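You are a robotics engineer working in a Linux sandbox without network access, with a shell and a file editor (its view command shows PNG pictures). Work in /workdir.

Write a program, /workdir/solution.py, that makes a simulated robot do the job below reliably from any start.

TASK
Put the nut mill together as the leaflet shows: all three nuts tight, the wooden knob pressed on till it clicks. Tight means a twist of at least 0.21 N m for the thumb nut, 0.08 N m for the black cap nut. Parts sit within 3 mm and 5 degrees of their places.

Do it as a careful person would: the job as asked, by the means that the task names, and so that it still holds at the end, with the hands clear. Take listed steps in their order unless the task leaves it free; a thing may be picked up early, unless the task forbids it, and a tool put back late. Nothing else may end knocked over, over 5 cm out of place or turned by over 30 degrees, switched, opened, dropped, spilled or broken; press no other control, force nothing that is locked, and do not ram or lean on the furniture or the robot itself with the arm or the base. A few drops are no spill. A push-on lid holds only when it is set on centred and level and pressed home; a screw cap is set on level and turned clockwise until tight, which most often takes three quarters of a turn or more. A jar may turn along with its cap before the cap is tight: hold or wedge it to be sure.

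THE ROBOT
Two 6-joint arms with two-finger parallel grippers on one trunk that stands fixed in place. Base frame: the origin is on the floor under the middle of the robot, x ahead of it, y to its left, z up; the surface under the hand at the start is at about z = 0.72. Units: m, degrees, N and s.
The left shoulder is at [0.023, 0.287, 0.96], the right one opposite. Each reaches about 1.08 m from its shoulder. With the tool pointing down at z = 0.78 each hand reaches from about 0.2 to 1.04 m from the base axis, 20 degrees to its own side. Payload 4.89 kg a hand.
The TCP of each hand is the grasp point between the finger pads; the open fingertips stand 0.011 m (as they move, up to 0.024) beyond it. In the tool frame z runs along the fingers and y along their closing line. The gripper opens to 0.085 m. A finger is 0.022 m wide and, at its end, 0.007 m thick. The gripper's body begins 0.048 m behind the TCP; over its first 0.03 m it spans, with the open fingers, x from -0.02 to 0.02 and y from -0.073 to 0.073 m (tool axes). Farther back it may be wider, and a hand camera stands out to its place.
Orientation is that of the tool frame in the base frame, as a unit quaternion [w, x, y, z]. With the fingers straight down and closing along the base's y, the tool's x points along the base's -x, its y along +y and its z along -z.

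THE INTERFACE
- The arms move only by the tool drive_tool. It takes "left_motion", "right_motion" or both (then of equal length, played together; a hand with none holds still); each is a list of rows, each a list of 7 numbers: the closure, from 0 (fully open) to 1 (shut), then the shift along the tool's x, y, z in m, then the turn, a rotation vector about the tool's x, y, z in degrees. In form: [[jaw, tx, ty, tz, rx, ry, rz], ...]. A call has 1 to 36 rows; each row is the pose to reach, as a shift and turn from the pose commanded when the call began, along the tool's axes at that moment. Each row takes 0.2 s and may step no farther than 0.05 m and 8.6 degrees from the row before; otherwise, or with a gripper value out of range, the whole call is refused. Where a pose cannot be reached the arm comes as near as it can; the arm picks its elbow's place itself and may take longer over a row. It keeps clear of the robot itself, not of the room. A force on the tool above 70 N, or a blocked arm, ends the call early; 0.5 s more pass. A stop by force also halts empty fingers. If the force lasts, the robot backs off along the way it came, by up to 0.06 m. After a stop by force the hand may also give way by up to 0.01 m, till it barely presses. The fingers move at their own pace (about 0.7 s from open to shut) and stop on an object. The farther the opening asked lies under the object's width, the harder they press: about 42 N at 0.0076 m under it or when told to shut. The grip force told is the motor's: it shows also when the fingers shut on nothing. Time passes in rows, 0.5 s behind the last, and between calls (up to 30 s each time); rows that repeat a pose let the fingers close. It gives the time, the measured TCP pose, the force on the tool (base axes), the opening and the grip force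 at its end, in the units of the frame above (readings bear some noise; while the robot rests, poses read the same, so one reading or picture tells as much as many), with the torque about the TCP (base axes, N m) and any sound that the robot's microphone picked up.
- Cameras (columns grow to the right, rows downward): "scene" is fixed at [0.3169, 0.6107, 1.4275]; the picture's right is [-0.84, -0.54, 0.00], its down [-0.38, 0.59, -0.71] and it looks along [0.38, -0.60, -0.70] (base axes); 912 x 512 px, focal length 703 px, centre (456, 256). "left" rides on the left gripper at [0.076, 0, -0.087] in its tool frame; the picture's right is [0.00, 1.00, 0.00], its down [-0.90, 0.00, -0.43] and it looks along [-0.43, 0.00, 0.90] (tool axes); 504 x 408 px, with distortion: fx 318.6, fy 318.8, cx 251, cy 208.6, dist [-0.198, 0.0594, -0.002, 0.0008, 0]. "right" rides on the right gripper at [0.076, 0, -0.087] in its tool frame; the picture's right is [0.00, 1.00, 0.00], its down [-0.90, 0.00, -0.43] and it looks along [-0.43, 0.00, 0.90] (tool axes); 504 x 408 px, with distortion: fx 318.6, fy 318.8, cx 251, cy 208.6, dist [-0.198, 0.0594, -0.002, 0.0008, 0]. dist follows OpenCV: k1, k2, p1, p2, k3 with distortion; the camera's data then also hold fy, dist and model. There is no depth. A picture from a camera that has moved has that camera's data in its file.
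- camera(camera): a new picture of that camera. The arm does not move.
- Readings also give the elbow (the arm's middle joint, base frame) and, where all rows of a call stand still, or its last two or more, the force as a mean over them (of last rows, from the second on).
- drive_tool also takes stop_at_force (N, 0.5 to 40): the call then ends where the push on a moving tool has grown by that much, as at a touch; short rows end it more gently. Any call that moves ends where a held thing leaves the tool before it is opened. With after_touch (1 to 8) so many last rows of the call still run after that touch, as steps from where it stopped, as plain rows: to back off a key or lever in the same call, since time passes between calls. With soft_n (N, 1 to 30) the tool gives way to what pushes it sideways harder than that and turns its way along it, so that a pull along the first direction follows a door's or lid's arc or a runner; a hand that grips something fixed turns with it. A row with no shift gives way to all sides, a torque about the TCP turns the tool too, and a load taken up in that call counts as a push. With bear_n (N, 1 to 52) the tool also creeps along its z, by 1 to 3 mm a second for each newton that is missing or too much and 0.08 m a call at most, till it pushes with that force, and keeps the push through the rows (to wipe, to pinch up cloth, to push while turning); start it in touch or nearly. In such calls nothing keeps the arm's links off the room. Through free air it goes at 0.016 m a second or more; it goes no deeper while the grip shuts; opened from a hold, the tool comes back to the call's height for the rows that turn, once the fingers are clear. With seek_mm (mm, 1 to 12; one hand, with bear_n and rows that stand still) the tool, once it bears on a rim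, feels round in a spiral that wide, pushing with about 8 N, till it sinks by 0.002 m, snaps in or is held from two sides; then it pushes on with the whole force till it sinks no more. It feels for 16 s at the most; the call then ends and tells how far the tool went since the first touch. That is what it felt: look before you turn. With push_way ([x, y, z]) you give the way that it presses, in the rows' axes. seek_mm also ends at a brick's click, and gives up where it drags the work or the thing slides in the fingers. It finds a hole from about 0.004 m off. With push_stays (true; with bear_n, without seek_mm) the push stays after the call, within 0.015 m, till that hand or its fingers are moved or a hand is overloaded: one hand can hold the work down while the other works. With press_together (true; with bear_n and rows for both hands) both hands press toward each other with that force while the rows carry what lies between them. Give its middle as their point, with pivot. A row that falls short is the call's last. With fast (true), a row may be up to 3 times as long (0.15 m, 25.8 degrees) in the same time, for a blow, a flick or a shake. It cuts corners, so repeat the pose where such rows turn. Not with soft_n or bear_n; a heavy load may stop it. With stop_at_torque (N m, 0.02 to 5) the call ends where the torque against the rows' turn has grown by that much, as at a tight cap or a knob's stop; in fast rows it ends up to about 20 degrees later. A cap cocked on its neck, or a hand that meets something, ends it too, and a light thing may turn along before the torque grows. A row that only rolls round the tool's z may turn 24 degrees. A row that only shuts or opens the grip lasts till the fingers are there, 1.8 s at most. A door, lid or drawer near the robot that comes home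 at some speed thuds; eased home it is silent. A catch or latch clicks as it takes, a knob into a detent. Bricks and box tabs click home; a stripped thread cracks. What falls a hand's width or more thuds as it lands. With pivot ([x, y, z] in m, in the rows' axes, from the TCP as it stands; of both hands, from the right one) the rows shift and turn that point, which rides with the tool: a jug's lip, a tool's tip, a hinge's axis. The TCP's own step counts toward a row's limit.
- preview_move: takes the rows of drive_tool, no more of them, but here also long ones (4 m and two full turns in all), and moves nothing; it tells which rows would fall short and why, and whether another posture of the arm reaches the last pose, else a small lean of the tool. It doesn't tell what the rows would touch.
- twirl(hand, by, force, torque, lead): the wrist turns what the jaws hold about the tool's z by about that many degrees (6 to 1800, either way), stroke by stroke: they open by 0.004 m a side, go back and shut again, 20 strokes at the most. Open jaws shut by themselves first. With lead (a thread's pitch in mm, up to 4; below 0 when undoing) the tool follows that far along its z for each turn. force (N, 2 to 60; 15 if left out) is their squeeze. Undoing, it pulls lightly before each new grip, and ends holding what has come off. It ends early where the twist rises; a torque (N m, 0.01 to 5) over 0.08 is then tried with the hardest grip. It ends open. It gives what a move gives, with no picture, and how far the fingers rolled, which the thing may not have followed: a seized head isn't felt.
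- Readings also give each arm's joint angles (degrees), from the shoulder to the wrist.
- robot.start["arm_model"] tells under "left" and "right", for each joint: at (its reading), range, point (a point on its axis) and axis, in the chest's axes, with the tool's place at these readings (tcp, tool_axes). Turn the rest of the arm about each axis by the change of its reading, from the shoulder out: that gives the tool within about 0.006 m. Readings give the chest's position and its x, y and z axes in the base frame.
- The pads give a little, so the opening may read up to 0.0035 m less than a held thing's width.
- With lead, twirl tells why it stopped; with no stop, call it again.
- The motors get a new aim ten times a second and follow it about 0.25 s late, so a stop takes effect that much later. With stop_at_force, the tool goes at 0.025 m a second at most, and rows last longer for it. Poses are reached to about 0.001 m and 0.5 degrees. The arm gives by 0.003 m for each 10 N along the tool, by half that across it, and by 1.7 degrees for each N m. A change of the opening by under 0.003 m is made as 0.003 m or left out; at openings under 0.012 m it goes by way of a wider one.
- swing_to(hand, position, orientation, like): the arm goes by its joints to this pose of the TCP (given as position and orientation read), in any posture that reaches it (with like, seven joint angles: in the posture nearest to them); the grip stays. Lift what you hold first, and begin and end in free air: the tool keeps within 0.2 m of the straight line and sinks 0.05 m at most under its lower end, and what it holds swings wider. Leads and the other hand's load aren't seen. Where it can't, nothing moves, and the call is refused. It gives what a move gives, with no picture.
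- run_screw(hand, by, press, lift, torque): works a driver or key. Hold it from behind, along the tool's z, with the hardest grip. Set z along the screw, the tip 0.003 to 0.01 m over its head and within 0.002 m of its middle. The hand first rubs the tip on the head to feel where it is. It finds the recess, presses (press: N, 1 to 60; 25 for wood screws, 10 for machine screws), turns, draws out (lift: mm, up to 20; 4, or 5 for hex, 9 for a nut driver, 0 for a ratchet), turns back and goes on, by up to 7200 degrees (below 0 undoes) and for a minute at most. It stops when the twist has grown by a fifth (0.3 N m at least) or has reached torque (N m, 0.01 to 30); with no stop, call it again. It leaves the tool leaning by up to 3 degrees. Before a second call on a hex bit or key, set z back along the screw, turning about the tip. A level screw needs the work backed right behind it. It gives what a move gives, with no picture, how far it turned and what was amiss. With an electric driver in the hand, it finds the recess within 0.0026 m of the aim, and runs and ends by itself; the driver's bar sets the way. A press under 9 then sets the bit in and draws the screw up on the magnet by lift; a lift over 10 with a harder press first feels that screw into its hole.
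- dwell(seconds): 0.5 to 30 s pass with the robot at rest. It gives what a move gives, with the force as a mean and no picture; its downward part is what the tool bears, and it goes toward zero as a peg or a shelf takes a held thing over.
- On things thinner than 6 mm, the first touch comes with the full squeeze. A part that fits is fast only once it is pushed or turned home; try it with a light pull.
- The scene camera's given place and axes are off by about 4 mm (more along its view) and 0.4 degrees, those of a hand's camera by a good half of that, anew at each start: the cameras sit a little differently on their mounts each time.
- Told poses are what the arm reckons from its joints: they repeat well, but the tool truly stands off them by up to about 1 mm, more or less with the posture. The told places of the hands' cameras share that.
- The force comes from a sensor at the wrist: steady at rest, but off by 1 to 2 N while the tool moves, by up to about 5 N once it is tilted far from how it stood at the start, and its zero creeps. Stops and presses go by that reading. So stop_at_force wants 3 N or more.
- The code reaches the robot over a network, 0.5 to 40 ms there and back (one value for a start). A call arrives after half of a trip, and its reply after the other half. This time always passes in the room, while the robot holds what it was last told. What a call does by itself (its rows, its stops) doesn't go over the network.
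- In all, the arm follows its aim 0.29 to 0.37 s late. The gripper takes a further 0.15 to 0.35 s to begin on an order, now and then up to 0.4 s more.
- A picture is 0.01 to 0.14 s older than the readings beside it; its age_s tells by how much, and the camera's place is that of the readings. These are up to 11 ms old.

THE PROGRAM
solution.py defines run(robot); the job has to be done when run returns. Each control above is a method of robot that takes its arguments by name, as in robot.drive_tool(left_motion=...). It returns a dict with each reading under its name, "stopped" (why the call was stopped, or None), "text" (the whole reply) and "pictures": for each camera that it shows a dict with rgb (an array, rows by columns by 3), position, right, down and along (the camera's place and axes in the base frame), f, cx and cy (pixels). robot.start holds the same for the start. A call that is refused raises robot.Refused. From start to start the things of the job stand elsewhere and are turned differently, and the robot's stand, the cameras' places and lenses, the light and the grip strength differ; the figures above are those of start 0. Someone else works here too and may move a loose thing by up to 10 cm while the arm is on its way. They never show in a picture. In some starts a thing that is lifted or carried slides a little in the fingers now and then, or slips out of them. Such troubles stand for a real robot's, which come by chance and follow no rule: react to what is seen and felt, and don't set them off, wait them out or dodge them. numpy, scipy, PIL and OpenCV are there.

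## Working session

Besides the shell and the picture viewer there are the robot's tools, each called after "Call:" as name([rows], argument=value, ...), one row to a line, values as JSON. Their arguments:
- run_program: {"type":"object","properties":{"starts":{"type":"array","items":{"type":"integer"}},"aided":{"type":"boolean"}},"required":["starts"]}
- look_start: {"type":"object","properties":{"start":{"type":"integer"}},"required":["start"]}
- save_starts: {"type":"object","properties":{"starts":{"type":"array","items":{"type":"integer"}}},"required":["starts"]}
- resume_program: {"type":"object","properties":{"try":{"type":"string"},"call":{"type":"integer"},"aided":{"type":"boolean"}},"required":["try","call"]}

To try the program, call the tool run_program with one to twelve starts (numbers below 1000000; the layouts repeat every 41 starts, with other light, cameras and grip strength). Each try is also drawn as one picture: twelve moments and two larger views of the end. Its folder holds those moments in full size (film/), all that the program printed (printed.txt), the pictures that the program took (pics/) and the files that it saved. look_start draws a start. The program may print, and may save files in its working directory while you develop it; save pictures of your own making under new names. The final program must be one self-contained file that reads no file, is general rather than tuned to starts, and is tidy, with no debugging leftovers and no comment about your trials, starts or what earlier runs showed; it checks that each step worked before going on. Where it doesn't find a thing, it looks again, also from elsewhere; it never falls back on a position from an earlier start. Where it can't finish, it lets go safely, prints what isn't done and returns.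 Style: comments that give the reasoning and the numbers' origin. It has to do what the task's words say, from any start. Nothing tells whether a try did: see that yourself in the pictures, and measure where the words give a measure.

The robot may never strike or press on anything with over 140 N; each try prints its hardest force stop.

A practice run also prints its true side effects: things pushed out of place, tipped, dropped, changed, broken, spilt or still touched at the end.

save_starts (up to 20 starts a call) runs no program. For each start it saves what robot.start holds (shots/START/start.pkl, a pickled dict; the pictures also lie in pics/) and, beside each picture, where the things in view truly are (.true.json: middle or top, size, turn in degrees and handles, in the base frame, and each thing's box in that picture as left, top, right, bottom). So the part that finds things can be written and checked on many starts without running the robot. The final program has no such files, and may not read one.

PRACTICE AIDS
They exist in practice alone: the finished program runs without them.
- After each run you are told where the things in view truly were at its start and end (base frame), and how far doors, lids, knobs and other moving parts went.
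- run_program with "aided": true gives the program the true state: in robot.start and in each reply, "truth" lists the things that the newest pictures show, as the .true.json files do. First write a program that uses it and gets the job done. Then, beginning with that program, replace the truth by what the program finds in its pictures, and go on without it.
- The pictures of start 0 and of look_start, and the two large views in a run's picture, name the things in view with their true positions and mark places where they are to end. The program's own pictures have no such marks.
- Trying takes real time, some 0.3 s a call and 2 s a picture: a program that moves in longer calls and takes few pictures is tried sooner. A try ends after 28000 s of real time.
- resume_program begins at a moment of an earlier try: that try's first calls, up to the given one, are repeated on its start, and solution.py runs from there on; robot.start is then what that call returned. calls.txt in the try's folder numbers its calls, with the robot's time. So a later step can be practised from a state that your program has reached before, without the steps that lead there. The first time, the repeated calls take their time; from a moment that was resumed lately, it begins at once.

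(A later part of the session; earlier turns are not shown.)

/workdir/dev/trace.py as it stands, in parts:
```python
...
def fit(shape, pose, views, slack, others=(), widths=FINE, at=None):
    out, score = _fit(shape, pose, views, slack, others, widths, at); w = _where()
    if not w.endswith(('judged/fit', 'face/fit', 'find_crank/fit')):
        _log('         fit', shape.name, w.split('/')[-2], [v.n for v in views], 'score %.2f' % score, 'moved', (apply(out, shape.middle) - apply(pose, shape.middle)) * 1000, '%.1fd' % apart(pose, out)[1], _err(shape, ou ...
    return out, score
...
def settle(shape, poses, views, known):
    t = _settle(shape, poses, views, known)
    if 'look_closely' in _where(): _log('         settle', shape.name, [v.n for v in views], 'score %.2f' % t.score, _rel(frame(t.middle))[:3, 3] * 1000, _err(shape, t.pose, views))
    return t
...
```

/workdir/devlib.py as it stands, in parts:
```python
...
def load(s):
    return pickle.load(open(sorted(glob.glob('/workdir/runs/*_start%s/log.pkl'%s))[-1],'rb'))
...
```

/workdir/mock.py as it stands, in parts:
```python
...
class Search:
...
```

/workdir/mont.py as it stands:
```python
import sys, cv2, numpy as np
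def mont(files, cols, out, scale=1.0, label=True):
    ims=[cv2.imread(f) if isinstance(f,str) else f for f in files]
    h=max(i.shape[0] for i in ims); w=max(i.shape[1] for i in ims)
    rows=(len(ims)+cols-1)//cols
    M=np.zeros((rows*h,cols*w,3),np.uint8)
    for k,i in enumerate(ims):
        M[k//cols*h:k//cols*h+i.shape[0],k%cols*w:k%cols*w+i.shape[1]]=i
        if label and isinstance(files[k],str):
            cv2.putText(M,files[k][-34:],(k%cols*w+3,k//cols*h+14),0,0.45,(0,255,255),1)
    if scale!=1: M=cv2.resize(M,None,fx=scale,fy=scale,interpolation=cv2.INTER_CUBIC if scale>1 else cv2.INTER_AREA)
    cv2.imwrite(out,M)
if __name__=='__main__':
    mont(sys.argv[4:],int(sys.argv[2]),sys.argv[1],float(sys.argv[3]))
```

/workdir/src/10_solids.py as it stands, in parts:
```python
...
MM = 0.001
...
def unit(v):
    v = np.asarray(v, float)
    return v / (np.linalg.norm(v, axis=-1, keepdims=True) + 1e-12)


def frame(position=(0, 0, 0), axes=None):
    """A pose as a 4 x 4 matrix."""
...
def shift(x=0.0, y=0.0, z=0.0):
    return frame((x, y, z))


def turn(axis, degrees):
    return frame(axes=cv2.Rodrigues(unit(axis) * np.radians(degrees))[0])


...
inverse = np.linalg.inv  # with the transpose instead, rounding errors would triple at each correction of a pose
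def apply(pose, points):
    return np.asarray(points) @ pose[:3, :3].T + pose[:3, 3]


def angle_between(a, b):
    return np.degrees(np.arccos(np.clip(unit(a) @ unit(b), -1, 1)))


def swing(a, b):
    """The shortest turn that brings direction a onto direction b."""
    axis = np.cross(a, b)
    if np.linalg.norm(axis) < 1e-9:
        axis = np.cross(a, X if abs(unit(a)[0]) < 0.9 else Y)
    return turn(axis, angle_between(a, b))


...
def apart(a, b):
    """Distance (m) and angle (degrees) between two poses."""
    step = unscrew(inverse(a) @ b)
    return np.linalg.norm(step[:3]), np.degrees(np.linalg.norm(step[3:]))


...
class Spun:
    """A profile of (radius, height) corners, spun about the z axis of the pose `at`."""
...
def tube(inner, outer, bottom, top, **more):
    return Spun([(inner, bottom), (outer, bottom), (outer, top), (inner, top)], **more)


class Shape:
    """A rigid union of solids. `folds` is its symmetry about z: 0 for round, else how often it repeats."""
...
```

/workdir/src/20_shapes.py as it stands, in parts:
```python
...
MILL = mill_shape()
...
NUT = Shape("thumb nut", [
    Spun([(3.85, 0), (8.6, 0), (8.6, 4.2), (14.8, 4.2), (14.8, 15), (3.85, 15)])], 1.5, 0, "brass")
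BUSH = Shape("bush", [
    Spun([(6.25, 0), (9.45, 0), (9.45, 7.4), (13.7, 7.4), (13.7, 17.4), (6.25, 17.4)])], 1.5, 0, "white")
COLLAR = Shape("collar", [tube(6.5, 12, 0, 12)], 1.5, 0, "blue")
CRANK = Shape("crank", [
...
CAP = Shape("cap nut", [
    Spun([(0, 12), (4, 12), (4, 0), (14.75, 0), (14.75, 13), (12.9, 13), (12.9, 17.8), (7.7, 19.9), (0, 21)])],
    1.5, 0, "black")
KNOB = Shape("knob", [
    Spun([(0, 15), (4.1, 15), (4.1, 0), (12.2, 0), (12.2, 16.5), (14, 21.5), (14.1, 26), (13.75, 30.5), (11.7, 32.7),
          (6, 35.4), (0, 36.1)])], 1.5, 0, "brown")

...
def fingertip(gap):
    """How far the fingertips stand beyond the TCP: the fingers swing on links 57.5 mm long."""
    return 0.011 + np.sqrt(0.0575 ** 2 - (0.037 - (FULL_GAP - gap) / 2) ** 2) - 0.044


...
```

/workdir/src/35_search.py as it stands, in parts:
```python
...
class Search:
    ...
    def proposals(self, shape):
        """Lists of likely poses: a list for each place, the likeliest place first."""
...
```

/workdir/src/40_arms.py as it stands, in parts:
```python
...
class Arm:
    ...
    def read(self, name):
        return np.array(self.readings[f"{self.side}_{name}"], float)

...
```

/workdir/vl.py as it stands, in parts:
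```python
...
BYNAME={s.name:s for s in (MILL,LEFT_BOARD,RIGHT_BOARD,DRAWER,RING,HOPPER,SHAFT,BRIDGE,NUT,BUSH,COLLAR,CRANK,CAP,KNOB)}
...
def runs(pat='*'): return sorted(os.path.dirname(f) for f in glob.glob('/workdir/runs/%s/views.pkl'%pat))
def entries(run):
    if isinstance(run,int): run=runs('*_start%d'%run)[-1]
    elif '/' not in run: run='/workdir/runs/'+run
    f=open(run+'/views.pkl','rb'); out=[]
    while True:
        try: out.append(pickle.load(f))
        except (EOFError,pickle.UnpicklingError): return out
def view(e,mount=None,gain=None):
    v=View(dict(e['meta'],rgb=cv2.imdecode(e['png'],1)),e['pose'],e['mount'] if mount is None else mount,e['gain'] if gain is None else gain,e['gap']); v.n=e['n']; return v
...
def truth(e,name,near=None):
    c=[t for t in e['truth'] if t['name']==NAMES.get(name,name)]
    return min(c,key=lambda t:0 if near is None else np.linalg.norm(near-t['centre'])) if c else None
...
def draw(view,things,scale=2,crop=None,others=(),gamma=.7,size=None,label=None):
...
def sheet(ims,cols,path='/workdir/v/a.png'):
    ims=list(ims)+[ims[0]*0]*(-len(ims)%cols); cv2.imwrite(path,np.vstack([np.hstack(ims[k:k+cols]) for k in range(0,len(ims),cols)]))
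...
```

View /workdir/v/a.png

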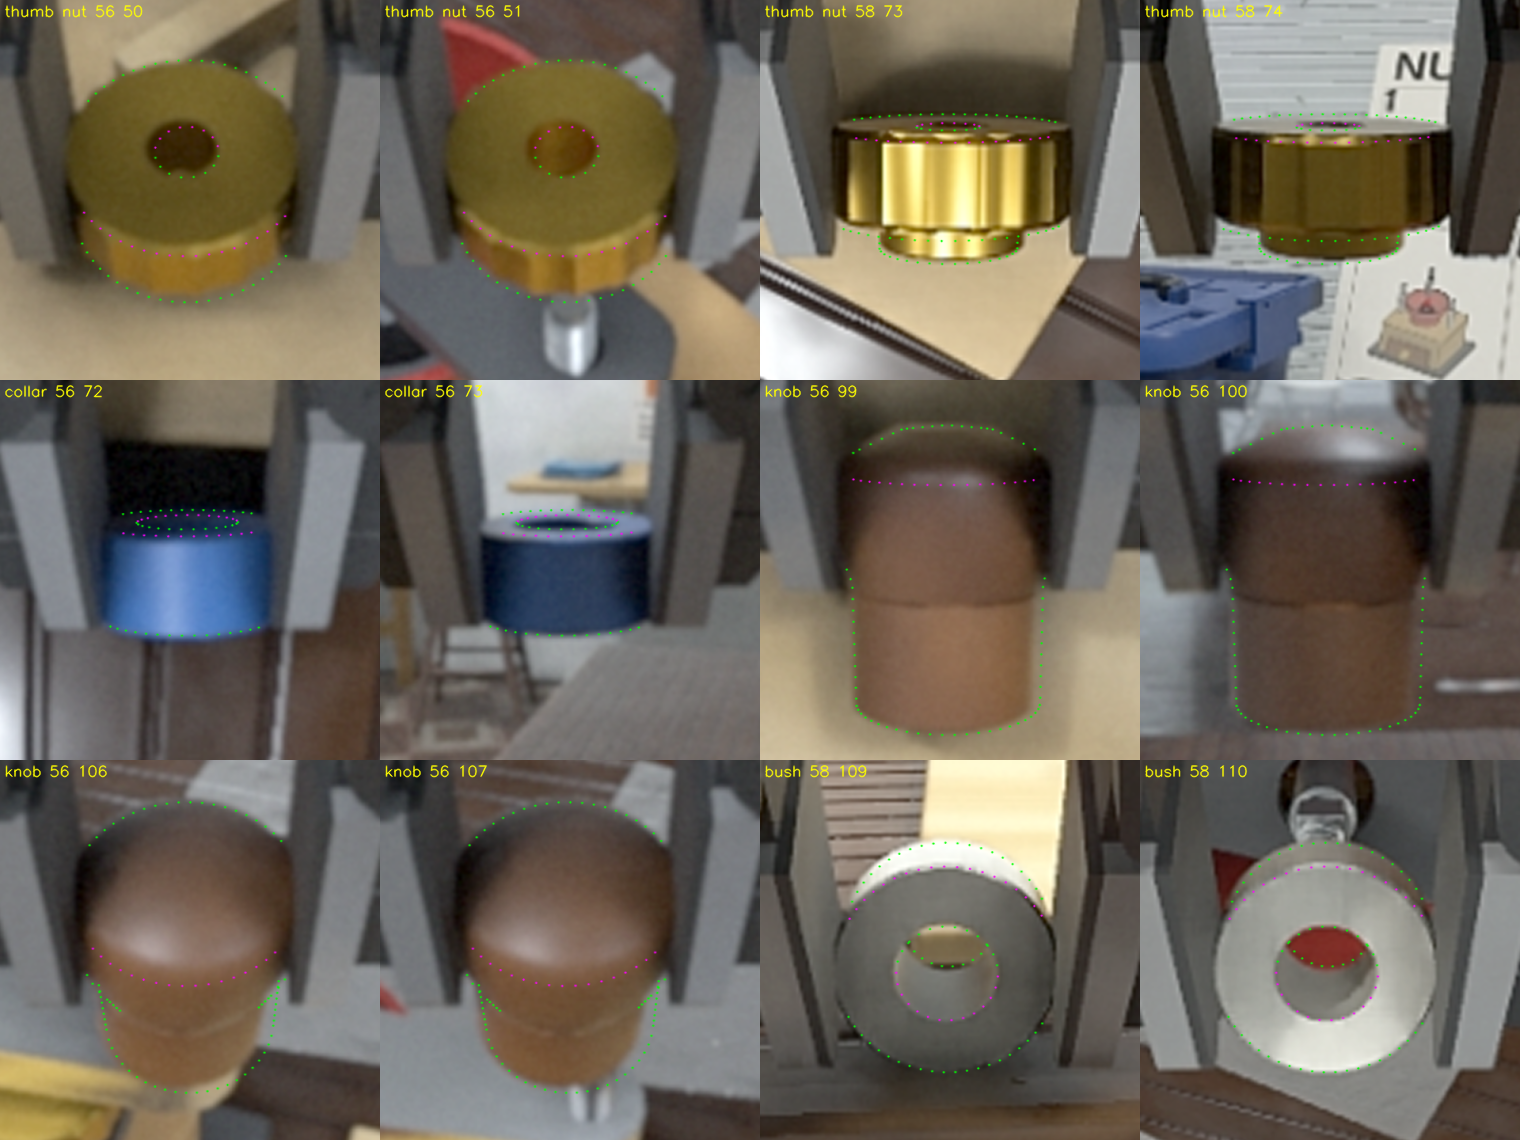

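```bash
cd /workdir && cat > t38.py <<'EOF'
"""refit the small parts' profiles"""
from vl import *
name=sys.argv[1]
def nut(p): rh,r0,z1,r1,c,c2,h=p; return [(rh,0),(r0,0),(r0,z1),(r1-c2,z1),(r1,z1+c2),(r1,h-c),(r1-c,h),(rh,h)]
def knob(p): r0,r1,z1,r2,r3,z3,r4,z4,r5,z5,h=p; return [(0,15),(4.1,15),(4.1,0),(r0,0),(r1,z1),(r2,z1+.3),(r3,z3),(r4,z4),(r5,z5),(6,h-.8),(0,h)]
def collar(p): ri,ro,h=p; return [(ri,0),(ro,0),(ro,h),(ri,h)]
def bush(p): ri,r0,z1,r1,h=p; return [(ri,0),(r0,0),(r0,z1),(r1,z1),(r1,h),(ri,h)]
def cap(p): r0,z0,r1,z1,r2,z2,h=p; return [(0,12),(4,12),(4,0),(r0,0),(r0,z0),(r1,z0),(r1,z1),(r2,z2),(0,h)]
make,p,old={'nut':(nut,[3.9,8.7,4.6,14.7,.7,.7,15],NUT),'knob':(knob,[11.9,12,14.8,12.5,14,22,14,30,11.7,32.7,36],KNOB),'collar':(collar,[6.5,12,12],COLLAR),'bush':(bush,[6.25,9.45,7.4,13.7,17.4],BUSH),'cap':(cap,[14.75,13,12.9,17.8,7.7,19.9,21],CAP)}[name]
groups=[]
for r in runs('020*'):
    E=entries(r); n=0
    for k,e in enumerate(E):
        if e['load'] and e['load'][0]==old.name and e['where'].endswith('pick/pick') and E[k-2]['where'].endswith('look_at') and n<3:
            P=view(e).tool@e['load'][1]
            if abs(P[:3,:3].T@P[:3,:3]-np.eye(3)).max()>1e-3: continue
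            t=truth(e,old.name,apply(P,old.middle))
            vs=[view(x) for x in E[k-3:k] if x['side']==e['side']]
            if len(vs)==3: groups.append((vs,P,None)); n+=1
            if t: groups.append(([view(e)],P,np.array(t['centre'])))
print(len(groups))
def score(p,verbose=False,S=None):
    S=S or Shape(old.name,[Spun(make(p))],1.5,0,old.colour); tot=[]; errs=[]
    for vs,P,c in groups:
        if c is None: Q,s=fit(S,P,vs,(2,2,2,1,1,1),widths=(2,1,.6,.6))
        else:
            ax=P[:3,2]; P=frame((c-apply(P,S.middle))*(0,0,1))@P
            Q,s=fit(S,P,vs,(1,1,.05,.3,.3,.3),widths=(2,1,.6,.6))
            if verbose:
                F,f=fit(S,Q,vs,(4,4,4,.05,.05,.05)); errs.append((apply(inverse(vs[0].tool),apply(F,S.middle))-apply(inverse(vs[0].tool),apply(Q,S.middle)))[2]*1000)
        tot.append(s)
    if verbose: print('score %.3f'%np.mean(tot),'free z',np.array(errs))
    return np.mean(tot)
score(p,True,old); best=score(p,True)
for step in (.4,.25,.12):
    for k in range(len(p)):
        for d in (step,-step):
            moved=False
            while True:
                q=list(p); q[k]+=d
                if q[k]<.05: break
                s=score(q)
                if s>best+2e-4: best,p,moved=s,q,True
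                else: break
            if moved: break
    print(step,np.round(p,2).tolist(),flush=True); score(p,True)
EOF
export OMP_NUM_THREADS=1 OPENBLAS_NUM_THREADS=1
(python t38.py nut > v/nut.txt; python t38.py collar > v/collar.txt; python t38.py bush > v/bush.txt) & (python t38.py knob > v/knob.txt;  python t38.py cap > v/cap.txt); wait; tail -n 20 v/nut.txt v/collar.txt v/bush.txt v/knob.txt v/cap.txt | sed 's/  */ /g'
```

```text
==> v/nut.txt <==
25
score 0.355 free z [4.9 4.9 4.1 3.6 1.5 2.4 5.5 2.4 5. 1.5 2.2 4.7 3.6]
score 0.470 free z [ 1.3 2.4 1. 0. 0.1 0.3 1.4 1. 2.4 -1. 0.6 1.1 1.1]
0.4 [3.9, 8.7, 4.6, 14.7, 0.7, 0.7, 15.0]
score 0.470 free z [ 1.3 2.4 1. 0. 0.1 0.3 1.4 1. 2.4 -1. 0.6 1.1 1.1]
0.25 [4.15, 8.7, 4.6, 14.7, 0.7, 0.7, 15.0]
score 0.478 free z [ 1.3 2.7 1.1 0.2 0.1 0. 2.4 1. 2. -1.2 0.7 1.1 1.3]
0.12 [4.15, 8.7, 4.6, 14.58, 0.58, 0.34, 14.76]
score 0.486 free z [ 1. 2.4 0.7 -0.1 -0.3 -0.3 3.5 0. 1.3 -1.6 0.4 0.8 0.9]

==> v/collar.txt <==
12
score 0.471 free z [-0.4 3.1 2. 3.7 3.2 3.7]
score 0.471 free z [-0.4 3.1 2. 3.7 3.2 3.7]
0.4 [6.5, 11.6, 12.0]
score 0.530 free z [-1.4 0.6 -0.7 1. 0.8 1.2]
0.25 [6.5, 11.6, 11.75]
score 0.531 free z [-2.9 0.1 -1.2 0.5 0.2 0.6]
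0.12 [6.5, 11.72, 11.27]
score 0.544 free z [-5.4 -0.1 -1.4 0.3 -0. 0.4]

==> v/bush.txt <==
12
score 0.359 free z [-0.9 -1.5 -1.5 -2.6 -2.6 -3. -1.6 0.5]
score 0.359 free z [-0.9 -1.5 -1.5 -2.6 -2.6 -3. -1.6 0.5]
0.4 [5.85, 9.45, 7.4, 14.1, 17.4]
score 0.395 free z [ 1.2 0.9 0.6 -0.8 0.8 -0.5 -1.4 2.8]
0.25 [6.1, 9.7, 7.4, 14.1, 17.15]
score 0.408 free z [-0.4 0.4 0.2 -1. -2.2 -0.6 -2.7 2.4]
0.12 [6.22, 9.7, 7.28, 14.1, 17.15]
score 0.411 free z [ 0.4 0.5 0.2 -1.2 -1.7 -0.4 -2.7 2.5]

==> v/knob.txt <==
26
score 0.347 free z [ 0.1 0.9 1.5 0. 0.9 0.8 0.7 0.8 0.8 0.7 0.8 0.5 0.6 0.5 2.1 -1.1 4.2 2.2]
score 0.339 free z [-0.4 0.3 -1.3 -0.1 -0.1 -0.1 -0.3 -0.1 -0.2 -0.3 0.1 -0.4 -0.3 -0.3 1.3 -1.9 2.1 -1.6]
0.4 [11.9, 12.4, 16.4, 12.5, 14.0, 22.0, 14.0, 30.0, 11.7, 32.7, 36.0]
score 0.368 free z [-0.6 0.4 0.2 -0.2 -0.1 -0.2 -0.3 -0.2 -0.2 -0.2 -0.1 -0.4 -0.4 -0.4 1.4 0.4 2.1 1. ]
0.25 [11.9, 12.4, 16.4, 12.5, 14.0, 22.0, 14.0, 30.0, 11.7, 32.7, 36.0]
score 0.368 free z [-0.6 0.4 0.2 -0.2 -0.1 -0.2 -0.3 -0.2 -0.2 -0.2 -0.1 -0.4 -0.4 -0.4 1.4 0.4 2.1 1. ]
0.12 [11.78, 12.4, 16.4, 12.5, 14.0, 21.88, 13.88, 30.36, 11.7, 32.7, 36.0]
score 0.375 free z [-0.7 -0.6 -1.7 -0.5 -0.1 -0.1 -0.3 -0.2 -0.1 -0.2 0.2 -0.3 -0.3 -0.4 1.1 0.1 0.8 0.8]

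==> v/cap.txt <==
8
score 0.413 free z [-0.5 -0.5 0.4 1. ]
score 0.413 free z [-0.5 -0.5 0.4 1. ]
0.4 [14.35, 12.2, 12.9, 17.8, 7.7, 20.3, 21.4]
score 0.441 free z [-0.6 -0.6 0.4 0.8]
0.25 [14.35, 12.2, 12.9, 17.55, 7.7, 20.3, 20.4]
score 0.445 free z [-0.7 -0.6 0.4 0.8]
0.12 [14.47, 12.08, 12.9, 17.55, 7.7, 20.3, 20.88]
score 0.451 free z [-0.6 -0.6 0.4 0.8]
```

```bash
cd /workdir && python - <<'EOF'
p='src/20_shapes.py'; s=open(p).read()
def rep(a,b):
    global s
    assert s.count(a)==1,a
    s=s.replace(a,b)
rep('''    Spun([(3.85, 0), (8.6, 0), (8.6, 4.2), (14.8, 4.2), (14.8, 15), (3.85, 15)])], 1.5, 0, "brass")''',
'''    Spun([(4.1, 0), (8.7, 0), (8.7, 4.6), (14.1, 4.6), (14.65, 5.1), (14.65, 14.25), (14, 14.9), (4.1, 14.9)])],
    1.5, 0, "brass")''')
rep("[(6.25, 0), (9.45, 0), (9.45, 7.4), (13.7, 7.4), (13.7, 17.4), (6.25, 17.4)]","[(6.2, 0), (9.7, 0), (9.7, 7.3), (14.05, 7.3), (14.05, 17.2), (6.2, 17.2)]")
rep("tube(6.5, 12, 0, 12)","tube(6.5, 11.65, 0, 11.8)")
rep("(14.75, 0), (14.75, 13), (12.9, 13), (12.9, 17.8), (7.7, 19.9), (0, 21)","(14.5, 0), (14.5, 12.1), (12.9, 12.1), (12.9, 17.6), (7.7, 20.3), (0, 20.9)")
rep('''(12.2, 0), (12.2, 16.5), (14, 21.5), (14.1, 26), (13.75, 30.5), (11.7, 32.7),
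          (6, 35.4), (0, 36.1)]''','''(11.85, 0), (12.4, 16.4), (14, 21.9), (13.9, 30.3), (11.7, 32.7), (6, 35.2),
          (0, 36)]''')
open(p,'w').write(s)
EOF
cat > t39.py <<'EOF'
from vl import *
pairs=pickle.load(open('v/pairs.pkl','rb'))
def tr(e,v,shape,pose):
    t=truth(e,shape.name,apply(pose,shape.middle))
    return apply(inverse(v.tool),t['centre'])*1000 if t else np.full(3,np.nan)
def hover(shape,L,vb,gap,downs):
    pads=vb.tool@shift(z=fingertip(gap)-5*MM); w=2 if shape.radius>.045 else .05
    E=vb.tool@L
    P,s=fit(shape,E,[vb],(.3,.5,.3,w,w,w),at=pads,widths=(1.5,.9,.6,.6))
    best=(None,0)
    for g in downs:
        g=unit(g*(1,0,1)); at=pads@swing(Z,g)
        for d in (2,4,6,8,10):
            c=[at@shift(z=d*MM)@turn(Y,a)@inverse(at)@E for a in (0,)]
            r=fit(shape,c[0],[vb],(.4,.5,1,w,max(w,1.5)*2,w),at=at,widths=(2.5,1.5,.9,.6))
            if r[1]>best[1]: best=r
    return inverse(vb.tool)@P,s,inverse(vb.tool)@best[0],best[1]
for s,A,B in sorted(pairs,key=lambda p:p[1]['load'][0]):
    shape=BYNAME[A['load'][0]]; va,vb=view(A),view(B); L=A['load'][1]
    pads=shift(z=fingertip(A['gap'])-5*MM); w=2 if shape.radius>.045 else .05
    ta=tr(A,va,shape,va.tool@L); tb=tr(B,vb,shape,vb.tool@L)
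    m=lambda L:apply(L,shape.middle)*1000
    if shape is NUT and va.tool[2,2]<-.9: L=shift(z=(ta-m(L))[2]*MM*.8)@L
    Pa,sa=fit(shape,va.tool@L,[va],(1.5,1,.03,w,w,w),at=va.tool@pads); La=inverse(va.tool)@Pa
    downs=[-va.tool[2,:3],-vb.tool[2,:3]]; downs+=[downs[0]+downs[1]]
    if angle_between(*downs[:2])<15: downs=downs[:1]
    P,s0,Q,s1=hover(shape,La,vb,A['gap'],downs)
    out='%-9s'%shape.name[-9:]+' %s %3d'%(s,B['n'])+' e0 %s e1 %s %.0fd'%(m(P)-tb,m(Q)-tb,apart(P,Q)[1])+' %.2f %.2f'%(s0,s1)+(' SLID' if s1>1.15*s0+.03 else '')
    res=[]
    for g in downs[:2]:
      for d in (3,6):
        P,s0,Q,s1=hover(shape,frame(-d*MM*unit(g*(1,0,1)))@La,vb,A['gap'],downs); R=Q if s1>1.15*s0+.03 else P
        e=vb.tool[:3,:3]@(m(R)-tb); res.append('%.1f/%.1f'%(np.hypot(*e[:2]),abs(e[2])))
    print(out,'syn',*res,flush=True)
EOF
time python t39.py | sed 's/  */ /g; s/\[ /[/g; s/ \]/]/g'
```

```text
bridge 56 45 e0 [-0.4 -0.3 0.7] e1 [-0.4 -0.3 0.9] 0d 0.54 0.54 syn 0.5/0.5 0.3/0.0
bridge 57 45 e0 [0.1 0.2 0.4] e1 [0.1 0.2 0.4] 0d 0.54 0.53 syn 0.3/0.1 0.2/0.0
bridge 58 45 e0 [0.1 0.2 0.2] e1 [0. 0.2 0.3] 0d 0.59 0.58 syn 0.3/0.1 0.4/0.1
bridge 60 95 e0 [-1.7 0.3 0.3] e1 [-1.7 0.3 0.5] 0d 0.52 0.51 syn 1.7/0.1 1.7/0.2
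bridge 60 103 e0 [-1.8 0.1 -0.3] e1 [-1.8 0.1 -0.2] 0d 0.52 0.52 syn 1.8/0.5 1.8/0.4
bridge 60 111 e0 [-0.7 -0.6 -2.1] e1 [-0.9 -0.4 0.] 2d 0.34 0.47 SLID syn 0.9/0.2 1.0/0.0
bridge 65 49 e0 [0.4 0.2 0.4] e1 [0.4 0.2 0.4] 0d 0.47 0.46 syn 0.4/0.0 0.4/0.2
bridge 67 45 e0 [0.9 -0.1 -1.2] e1 [-0. 0.1 1.4] 2d 0.36 0.60 SLID syn 0.4/1.3 0.4/1.3
bush 56 67 e0 [-0.3 -0.6 0.6] e1 [-0.6 -0.6 1.1] 0d 0.50 0.48 syn 0.6/0.3 0.6/0.1
bush 57 67 e0 [0.1 0.4 0.7] e1 [-0.1 0.4 1.1] 1d 0.40 0.41 syn 0.5/0.5 0.6/0.3
bush 58 110 e0 [-0. -0.1 0.] e1 [-0.5 -0. 0.7] 1d 0.47 0.48 syn 0.1/0.1 0.1/0.1 0.2/0.6 0.1/0.3
bush 58 116 e0 [-1. -0.1 1.2] e1 [-1.1 -0.1 1.3] 1d 0.47 0.47 syn 0.6/1.5 0.6/1.5 0.7/1.7 0.5/1.3
bush 58 122 e0 [-0.7 0.8 1.1] e1 [-2. 0.8 2.9] 2d 0.38 0.42 syn 0.6/0.9 0.6/0.8 1.9/3.7 1.7/3.2
bush 65 118 e0 [-1.3 -0.3 -0.5] e1 [-2. -0.2 1.] 1d 0.30 0.28 syn 2.8/1.5 0.4/1.3 0.4/1.4 0.3/1.3
bush 67 75 e0 [0.3 -0.1 1.] e1 [0.1 -0.1 1.5] 0d 0.41 0.41 syn 0.5/0.7 0.4/1.0
cap nut 56 86 e0 [-0.6 -0.2 1.1] e1 [-0.9 -0.1 1.5] 0d 0.41 0.40 syn 0.5/0.7 0.7/1.0
cap nut 57 86 e0 [-0.2 0.2 0.6] e1 [-0.5 0.2 1.] 1d 0.36 0.37 syn 0.7/1.2 0.6/1.0
cap nut 65 137 e0 [-0.3 -0.1 -0.2] e1 [-0.6 -0.1 0.2] 0d 0.42 0.42 syn 0.2/0.4 0.3/0.2
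cap nut 67 94 e0 [0.4 0.2 1.1] e1 [0.1 0.2 1.5] 1d 0.52 0.53 syn 0.2/1.7 0.2/1.5
collar 56 73 e0 [-0.2 0.2 -0.5] e1 [-2.2 0.4 2.1] 2d 0.45 0.50 syn 2.5/0.2 3.1/0.1 3.0/0.1 0.3/0.6
collar 57 73 e0 [0.7 -0.1 0.5] e1 [0.4 -0.1 0.9] 1d 0.52 0.53 syn 0.8/0.3 1.0/0.1
collar 65 124 e0 [0.2 -0.1 1.1] e1 [-0.2 -0.1 1.6] 3d 0.51 0.56 syn 0.4/0.9 0.5/0.6
collar 67 81 e0 [0.1 0.3 2.1] e1 [-0.2 0.2 2.5] 2d 0.53 0.56 syn 0.4/1.8 0.5/1.5
crank 56 80 e0 [-0.1 -0.6 -1.4] e1 [-0.5 -0.8 0.6] 1d 0.37 0.53 SLID syn 0.8/0.4 0.8/0.2 0.8/0.3 0.7/0.3
crank 57 80 e0 [-0.2 0.3 -0.1] e1 [-0.3 0.3 0.4] 0d 0.54 0.53 syn 0.4/0.1 0.3/0.4
crank 65 131 e0 [0.4 0.2 -0.6] e1 [0.4 0.2 0.3] 1d 0.46 0.48 syn 0.5/0.1 0.5/0.3
crank 67 88 e0 [0.9 0.2 0.8] e1 [0.8 0.2 1.1] 0d 0.58 0.59 syn 0.7/1.3 0.8/1.1
drawer 56 21 e0 [1.3 0. 0.3] e1 [1.3 0. 0.3] 0d 0.51 0.56 syn 1.3/0.0 1.3/0.3
drawer 57 21 e0 [-0.9 -0.2 -1.3] e1 [-0. 0.1 0.1] 2d 0.45 0.56 SLID syn 0.0/0.1 0.1/0.1
drawer 58 21 e0 [-0.3 0.4 -0.5] e1 [-0.4 0.2 0.2] 1d 0.58 0.57 syn 0.5/0.7 0.5/0.5
drawer 61 21 e0 [-0.5 0.5 -0.3] e1 [-0.6 0.7 0.2] 0d 0.41 0.42 syn 0.9/0.0 0.8/0.2
drawer 65 21 e0 [0.9 -0.1 -1.] e1 [0.9 -0.1 -0.9] 0d 0.57 0.57 syn 0.9/1.0 0.9/0.9
drawer 67 21 e0 [-0.4 -0.1 -0.3] e1 [-0.5 -0.1 -0.2] 0d 0.51 0.51 syn 0.4/0.5 0.5/0.4
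ding ring 56 27 e0 [-0.3 0.5 -0.3] e1 [-0.4 0.5 -0.2] 0d 0.41 0.41 syn 0.5/0.4 0.5/0.5 0.4/0.6 0.5/0.4
ding ring 57 27 e0 [-0.5 0.5 0.2] e1 [-0.7 0.4 0.5] 0d 0.43 0.43 syn 0.7/0.0 0.7/0.2 0.7/0.2 0.6/0.0
ding ring 58 27 e0 [0.5 -0.5 -1.] e1 [0.2 -0.5 -0.8] 1d 0.47 0.48 syn 0.6/1.0 0.5/0.8
ding ring 60 77 e0 [0.4 0.4 -0.6] e1 [0.2 0.4 -0.4] 0d 0.43 0.42 syn 0.4/0.2 0.7/0.8
ding ring 61 27 e0 [0.7 0.7 -1.4] e1 [0.4 0.7 -1.2] 1d 0.40 0.41 syn 1.1/1.7 1.2/1.8
ding ring 61 35 e0 [0.3 0.3 -1.1] e1 [0.1 0.3 -0.9] 0d 0.41 0.41 syn 0.6/1.4 0.7/1.6
ding ring 61 43 e0 [0.8 1. -1.1] e1 [0.6 1. -0.9] 0d 0.42 0.42 syn 1.4/1.3 1.5/1.5
ding ring 65 27 e0 [0.3 0.1 -1.6] e1 [0.1 0.1 -1.4] 0d 0.45 0.44 syn 0.5/1.9 0.7/2.1
ding ring 67 27 e0 [0.1 0.4 -0.4] e1 [-0. 0.4 -0.2] 0d 0.46 0.46 syn 0.4/0.2 0.4/0.3
ing shaft 56 39 e0 [0.1 0.1 -0.5] e1 [1. 0.3 0.6] 2d 0.29 0.26 syn 0.2/1.3 0.4/0.5
ing shaft 57 39 e0 [-0.4 -0.8 0.] e1 [-1.2 -0.5 1.7] 2d 0.15 0.25 SLID syn 3.2/0.2 1.5/7.5 0.5/3.2 0.6/2.0
ing shaft 58 39 e0 [-0.1 0.2 0.6] e1 [-0.4 0.3 2.1] 0d 0.30 0.31 syn 1.1/0.3 0.5/0.3 0.3/0.4 0.8/0.8
ing shaft 60 89 e0 [-5. 0.4 -2.7] e1 [-0.7 0.4 1.7] 1d 0.09 0.25 SLID syn 2.4/1.0 3.5/1.9 2.1/1.9 1.2/1.4
ing shaft 65 43 e0 [-0.3 -0.2 -1.5] e1 [0.3 -0.1 -0.4] 3d 0.29 0.29 syn 1.5/1.3 2.4/1.3 0.5/0.2 0.8/1.4
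ing shaft 67 39 e0 [0.1 0.6 -1.9] e1 [-0.1 0.6 -0.8] 1d 0.32 0.31 syn 1.2/1.4 1.2/1.4 1.5/4.4 1.7/5.1
hopper 56 33 e0 [-0.8 -0.4 -0.2] e1 [-1. 0.3 0.8] 1d 0.37 0.36 syn 0.9/0.5 0.9/0.2
hopper 57 33 e0 [-0.1 0.8 -0.3] e1 [-0.3 0.2 0.6] 0d 0.37 0.37 syn 0.8/0.3 0.8/0.2
hopper 58 33 e0 [-0.1 0.3 -0.9] e1 [-0.4 0.6 -0.] 1d 0.35 0.35 syn 0.5/3.1 0.6/1.0
hopper 60 83 e0 [-1. -0.4 -0.5] e1 [-1.3 0.3 0.4] 1d 0.35 0.39 syn 1.3/0.3 1.3/0.4
hopper 65 33 e0 [0. -0.4 -5.5] e1 [-0.2 -0.3 -0.7] 1d 0.12 0.33 SLID syn 0.5/0.5 0.4/0.7
hopper 67 33 e0 [-0.7 0.5 -0.8] e1 [-0.5 0.4 -0.2] 1d 0.38 0.36 syn 0.7/1.0 0.6/1.2
knob 56 100 e0 [-0.4 0.1 0.5] e1 [-0.6 0.6 1.4] 1d 0.12 0.15 syn 1.5/0.4 0.8/0.2 0.7/2.8 0.9/0.6
knob 56 107 e0 [-1. 0.4 0.7] e1 [-1.4 0.8 2.4] 2d 0.27 0.33 syn 1.8/2.7 1.7/2.3
thumb nut 56 51 e0 [-0.2 -0.2 0.] e1 [-0.4 -0.1 0.5] 0d 0.47 0.47 syn 0.3/0.2 0.5/0.4
thumb nut 56 59 e0 [-0.5 -0.4 0.2] e1 [-0.6 -0.4 0.7] 0d 0.40 0.38 syn 0.5/0.1 0.5/0.4 0.4/2.5 0.4/1.4
thumb nut 57 51 e0 [0.2 -0. -0.8] e1 [0. -0. -0.4] 0d 0.47 0.47 syn 0.2/0.7 0.0/0.4
thumb nut 57 59 e0 [-0.3 -0.2 -0.1] e1 [-0.6 -0.2 0.3] 1d 0.40 0.40 syn 0.2/0.3 0.3/0.1
thumb nut 58 51 e0 [-0.5 0.7 0.1] e1 [-0.8 0.7 0.4] 0d 0.59 0.59 syn 0.8/0.1 0.8/0.3
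thumb nut 58 74 e0 [-1.1 -0. -0.6] e1 [-0.5 0.2 0.8] 6d 0.30 0.34 syn 0.9/1.0 0.2/1.1 3.9/0.0 7.1/0.0
thumb nut 65 71 e0 [0.1 -0.4 -0.] e1 [-0.3 -0.5 0.3] 2d 0.34 0.34 syn 0.2/0.7 0.2/0.4
thumb nut 65 79 e0 [-1. -0.6 -0.9] e1 [-1.2 -0.4 -0.5] 3d 0.42 0.46 syn 0.8/1.2 0.7/1.4
thumb nut 67 51 e0 [1.1 0.4 -0.1] e1 [0.5 0.4 0.7] 0d 0.61 0.63 syn 0.7/0.5 0.6/0.7
thumb nut 67 67 e0 [1.4 1. 0.8] e1 [0.8 1. 1.5] 0d 0.58 0.61 syn 1.4/1.3 1.3/1.5
real	1m9.405s
user	1m6.650s
sys	0m1.448s
```

```bash
cd /workdir && cat > t40.py <<'EOF'
from vl import *
for s in (56,57,65,67):
    E=entries(s); print(s); last=None
    for e in E:
        c=truth(e,'crank'); m=truth(e,'mill body')
        if c and c['centre'][2]>.85 and not e['load'] or (c and e['load'] and e['load'][0]=='knob' and e['where'].endswith('insert')):
            M=e['things'][0][1]; o=M[:3,3]
            row=''
            for n in('crank','grinding shaft','cap nut','bridge','bush','collar','knob'):
                t=truth(e,n)
                if t and t['centre'][2]>.8: row+=' %s %s t%s'%(n[-5:],np.round((np.array(t['centre'])-(np.r_[m['centre'][:2],.72] if m else o))*1000).astype(int),t.get('tilt'))
            row+=' yaw %s/%s'%(c.get('yaw'),m and m.get('yaw'))
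            if row!=last: print('  ',e['n'],e['where'].split('/')[0][:9],e['where'].split('/')[-1][:9],row)
            last=row
print(E[-1]['truth'][0])
EOF
python t40.py | sed 's/  */ /g; s/\[ /[/g' | cut -c1-230; ls runs/020_start56
```

```text
56
 81 fit_crank mount crank [1 42 186] t6 shaft [0 0 131] t0 ridge [1 -1 150] t0 bush [1 0 155] t0 ollar [1 0 170] t180 yaw 89.0/-91.0
 87 fit_cap mount crank [0 42 186] t6 shaft [0 0 131] t0 p nut [0 0 207] t0 ridge [1 -1 150] t0 bush [0 0 155] t0 ollar [0 0 170] t180 yaw 90.0/-91.0
 90 fit_cap tighten crank [-36 19 188] t2 shaft [0 0 131] t0 p nut [0 0 199] t0 ridge [1 -1 150] t0 bush [1 0 155] t0 ollar [1 0 170] t179 yaw 152.0/-91.0
 93 point_cra look_at crank [-3 -41 188] t2 shaft [0 0 131] t0 p nut [0 -1 199] t0 ridge [1 -1 150] t0 bush [1 0 155] t0 ollar [1 -1 170] t178 yaw -94.0/-91.0
 95 point_cra look_at crank [-1 -41 188] t2 shaft [0 0 131] t0 p nut [0 -1 199] t0 ridge [1 -1 150] t0 bush [0 -1 155] t0 ollar [0 -1 170] t178 yaw -91.0/-91.0
 100 fit_knob insert crank [-1 -41 188] t2 shaft [0 0 131] t0 p nut [0 -1 199] t0 ridge [1 -1 150] t0 bush [0 -1 155] t0 ollar [0 -1 170] t178 knob [-2 -86 243] t4 yaw -91.0/-91.0
 101 fit_knob mount crank [2 -43 188] t3 shaft [0 -1 131] t1 p nut [0 -3 199] t1 ridge [1 -1 150] t0 bush [0 -2 155] t0 ollar [0 -2 170] t179 knob [5 -88 203] t3 yaw -86.0/-91.0
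 107 fit_knob insert crank [2 -43 188] t3 shaft [0 -1 131] t1 p nut [0 -3 199] t1 ridge [1 -1 150] t0 bush [0 -2 155] t0 ollar [0 -2 170] t179 knob [-2 -87 244] t5 yaw -86.0/-91.0
 108 fit_knob mount crank [2 -44 188] t3 shaft [0 -1 131] t1 p nut [1 -3 199] t1 ridge [1 -1 150] t0 bush [0 -2 155] t0 ollar [1 -2 170] t179 knob [4 -89 203] t3 yaw -87.0/-91.0
 109 check_mil look_at crank [2 -43 188] t3 shaft [0 -1 131] t1 p nut [1 -3 199] t1 ridge [1 -1 150] t0 bush [1 -2 155] t0 ollar [1 -2 170] t180 knob [4 -89 202] t3 yaw -88.0/-91.0
57
 81 fit_crank mount crank [2 -42 186] t6 shaft [1 0 131] t0 ridge [0 0 150] t0 bush [1 0 155] t0 ollar [1 0 170] t3 yaw -89.0/-89.0
 87 fit_cap mount crank [2 -42 186] t6 shaft [1 -1 131] t0 p nut [1 -1 207] t0 ridge [0 0 150] t0 bush [1 0 155] t0 ollar [1 0 170] t1 yaw -89.0/-89.0
 90 fit_cap tighten crank [-42 -3 188] t3 shaft [0 0 131] t1 p nut [-1 1 199] t1 ridge [0 0 150] t0 bush [0 0 155] t0 ollar [0 1 170] t0 yaw -175.0/-89.0
 94 fit_cap tighten crank [-33 27 188] t3 shaft [0 0 131] t1 p nut [-1 1 199] t1 ridge [0 0 150] t0 bush [0 1 155] t0 ollar [0 1 170] t0 yaw 141.0/-89.0
 98 fit_cap tighten crank [-38 -18 188] t3 shaft [0 -1 131] t1 p nut [-1 -2 199] t1 ridge [0 0 150] t0 bush [0 -1 155] t0 ollar [0 -1 170] t1 yaw -157.0/-89.0
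 101 point_cra look_at crank [-3 -42 188] t3 shaft [1 -1 131] t1 p nut [1 -2 199] t1 ridge [0 0 150] t0 bush [1 -1 155] t0 ollar [1 -1 170] t0 yaw -95.0/-89.0
 103 point_cra look_at crank [1 -42 188] t2 shaft [0 -1 131] t0 p nut [0 -1 199] t0 ridge [0 0 150] t0 bush [0 -1 155] t0 ollar [0 -1 170] t2 yaw -89.0/-89.0
65
 132 fit_crank mount crank [43 0 186] t6 shaft [1 0 131] t1 ridge [0 0 150] t0 bush [1 0 155] t1 ollar [1 0 170] t1 yaw -1.0/-91.0
 138 fit_cap mount crank [42 1 186] t6 shaft [1 0 131] t1 p nut [1 0 207] t1 ridge [0 0 150] t0 bush [0 0 155] t0 ollar [1 0 170] t0 yaw 2.0/-91.0
 141 fit_cap tighten crank [-23 34 188] t2 shaft [0 0 131] t0 p nut [0 0 199] t0 ridge [0 0 150] t0 bush [0 0 155] t0 ollar [0 0 170] t1 yaw 125.0/-91.0
 144 point_cra look_at crank [-5 -41 188] t2 shaft [0 0 131] t0 p nut [-1 -1 199] t0 ridge [0 0 150] t0 bush [0 0 155] t0 ollar [0 0 170] t2 yaw -95.0/-91.0
 146 point_cra look_at crank [-1 -41 188] t2 shaft [0 0 131] t1 p nut [-1 -1 199] t1 ridge [0 0 150] t0 bush [0 0 155] t0 ollar [0 0 170] t1 yaw -91.0/-91.0
67
 89 fit_crank mount crank [-4 -43 186] t6 shaft [0 -1 131] t1 ridge [-1 0 150] t0 bush [0 -1 155] t0 ollar [0 -1 170] t0 yaw -94.0/-94.0
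 95 fit_cap mount crank [-4 -42 187] t5 shaft [-1 0 131] t0 p nut [-1 -1 207] t0 ridge [-1 0 150] t0 bush [-1 0 155] t0 ollar [-1 0 170] t0 yaw -94.0/-94.0
 98 fit_cap tighten crank [-40 12 188] t3 shaft [-1 0 131] t1 p nut [-2 1 199] t1 ridge [-1 0 150] t0 bush [-1 0 155] t0 ollar [-1 0 170] t2 yaw 163.0/-94.0
 101 point_cra look_at crank [-8 -40 188] t2 shaft [0 0 131] t0 p nut [0 0 199] t0 ridge [-1 0 150] t0 bush [-1 0 155] t0 ollar [0 -1 170] t0 yaw -101.0/-94.0
 103 point_cra look_at crank [-4 -41 188] t2 shaft [0 0 131] t0 p nut [-1 0 199] t0 ridge [-1 0 150] t0 bush [-1 0 155] t0 ollar [0 -1 170] t0 yaw -94.0/-94.0
{'name': 'mill body', 'centre': [0.794, -0.126, 0.805], 'size': [0.19, 0.15, 0.17], 'yaw': -94.0, 'tilt': 0, 'foot_top_z': [0.72, 0.89]}
calls.txt
film
film.png
pics
printed.txt
solution.py
trace.txt
views.pkl
```

```bash
cd /workdir && head -24 runs/020_start66/trace.txt | sed 's/  */ /g' | cut -c1-170; cat > t41.py <<'EOF'
from vl import *
ims=[]
for s in (56,57,58,60,61,65,66,67):
    E=entries(s); e=E[0]; v=view(e); x,y=.76,-.08; t=time.time()
    S=Search([v],(x-.23,y-.23),(x+.23,y+.23),[]); out=[]
    for poses in itertools.islice(S.proposals(MILL),5):
        th=settle(MILL,poses,[v],[]); out.append('%.2f(%.0f,t%.0f)'%(th.score,np.linalg.norm(th.middle-truth(e,'mill body')['centre'])*1000,angle_between(th.axis,Z)))
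    print(s,truth(e,'mill body')['centre'],out,'%.1fs'%(time.time()-t)); ims.append(draw(v,[],1))
sheet(ims,4)
EOF
python t41.py
```

```text
===== find the parts
 3.1 l [ 420.3 450.2 1000.6] off [0.3 0.2 0.6] 0.1d F [ 0.3 -0.1 -0.1] Mz 0.00 gap 85.1 survey/find_mill/look_at/park/go 
 6.1 r [ 715. -80.3 1066.7] off [-0.3 -0.3 -0.5] 0.3d F [ 0. -0.2 0.6] Mz 0.01 gap 85.1 survey/find_mill/look_at 
 view 0 survey/find_mill/look_at
 found mill body score 0.23 [708.5 56.3 801.3] yaw 87 ERR [-35.5 198.3 -3.7] tilt 9/0
 15.0 r [-46.3 -96.9 243. ] off [0.2 0.5 0.3] 0.2d F [0.2 0.5 1.2] Mz 0.08 gap 85.1 survey/find_mill/mill_views/look_at 
 view 1 survey/find_mill/mill_views/look_at
 18.3 r [-16.5 101. 246.5] off [-0.3 -0.4 0. ] 0.2d F [ 0.1 0.6 -1. ] Mz -0.04 gap 85.1 survey/find_mill/mill_views/look_at 
 view 2 survey/find_mill/mill_views/look_at
 fit mill body find_mill [1, 2] score 0.03 moved [ 2. -0.8 0. ] 0.2d ERR [-33.6 197.4 -3.7] tilt 9/0
 23.8 r [-193.9 -49.1 278.6] off [-0.3 0.2 0.4] 0.2d F [-0.8 0.4 0.2] Mz 0.06 gap 85.1 survey/survey_side/overview/look_at 
 view 3 survey/survey_side/overview/look_at
 27.1 r [-279.7 69. 291.6] off [ 0.1 0.4 -0.4] 0.4d F [-0.7 0.6 0.2] Mz -0.04 gap 85.1 survey/survey_side/overview/look_at 
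 view 4 survey/survey_side/overview/look_at
 31.0 r [-389.4 -18.4 246.7] off [ 0.3 -0.8 0.4] 0.4d F [ 0.4 1. -0.4] Mz 0.07 gap 85.1 survey/survey_side/overview/look_at 
 view 5 survey/survey_side/overview/look_at
 35.3 r [-276.3 -95.9 249.6] off [ 0.6 -0.1 0.1] 0.1d F [-0.6 0.4 0.6] Mz 0.01 gap 85.1 survey/survey_side/overview/look_at 
 view 6 survey/survey_side/overview/look_at
 40.2 r [-286.5 -38.2 288.1] off [-0.6 -0.1 -0.3] 0.3d F [-0.9 0.7 0.8] Mz 0.02 gap 85.1 survey/survey_side/overview/look_at 
 view 7 survey/survey_side/overview/look_at
 44.5 r [-192.6 86.5 231.7] off [-0.3 0.3 0. ] 0.2d F [-1.2 -0.5 -1.7] Mz 0.15 gap 85.1 survey/survey_side/overview/look_at 
 view 8 survey/survey_side/overview/look_at
 found parts board score 0.04 [ 752.1 -340.8 730.8] yaw 90 ERR [-2.9 67.2 2.8] tilt 3/0
TROUBLE the parts board is not to be seen survey/survey_side
56 [0.794, -0.129, 0.805] ['0.39(3,t0)', '0.39(3,t0)', '0.39(3,t0)', '0.39(3,t0)', '0.39(3,t0)'] 6.9s
57 [0.702, -0.022, 0.805] ['0.49(2,t0)', '0.49(2,t0)', '0.49(2,t0)', '0.49(2,t0)', '0.49(2,t0)'] 6.2s
58 [0.709, -0.042, 0.805] ['0.57(4,t0)', '0.57(4,t0)', '0.57(4,t0)', '0.57(4,t0)', '0.57(4,t0)'] 6.0s
60 [0.727, -0.088, 0.805] ['0.53(1,t0)', '0.53(1,t0)', '0.53(1,t0)', '0.53(1,t0)', '0.53(1,t0)'] 5.6s
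61 [0.636, -0.087, 0.805] ['0.53(2,t2)', '0.17(33,t2)', '0.53(2,t2)', '0.14(81,t3)', '0.14(81,t3)'] 7.1s
65 [0.812, -0.084, 0.805] ['0.44(1,t0)', '0.44(1,t0)', '0.44(1,t0)', '0.44(1,t0)', '0.44(1,t0)'] 5.0s
66 [0.744, -0.142, 0.805] ['0.17(233,t5)', '0.23(201,t9)', '0.15(151,t14)', '0.17(233,t5)', '0.17(233,t5)'] 8.3s
67 [0.794, -0.126, 0.805] ['0.53(3,t0)', '0.53(3,t0)', '0.53(3,t0)', '0.53(3,t0)', '0.53(3,t0)'] 4.9s
```

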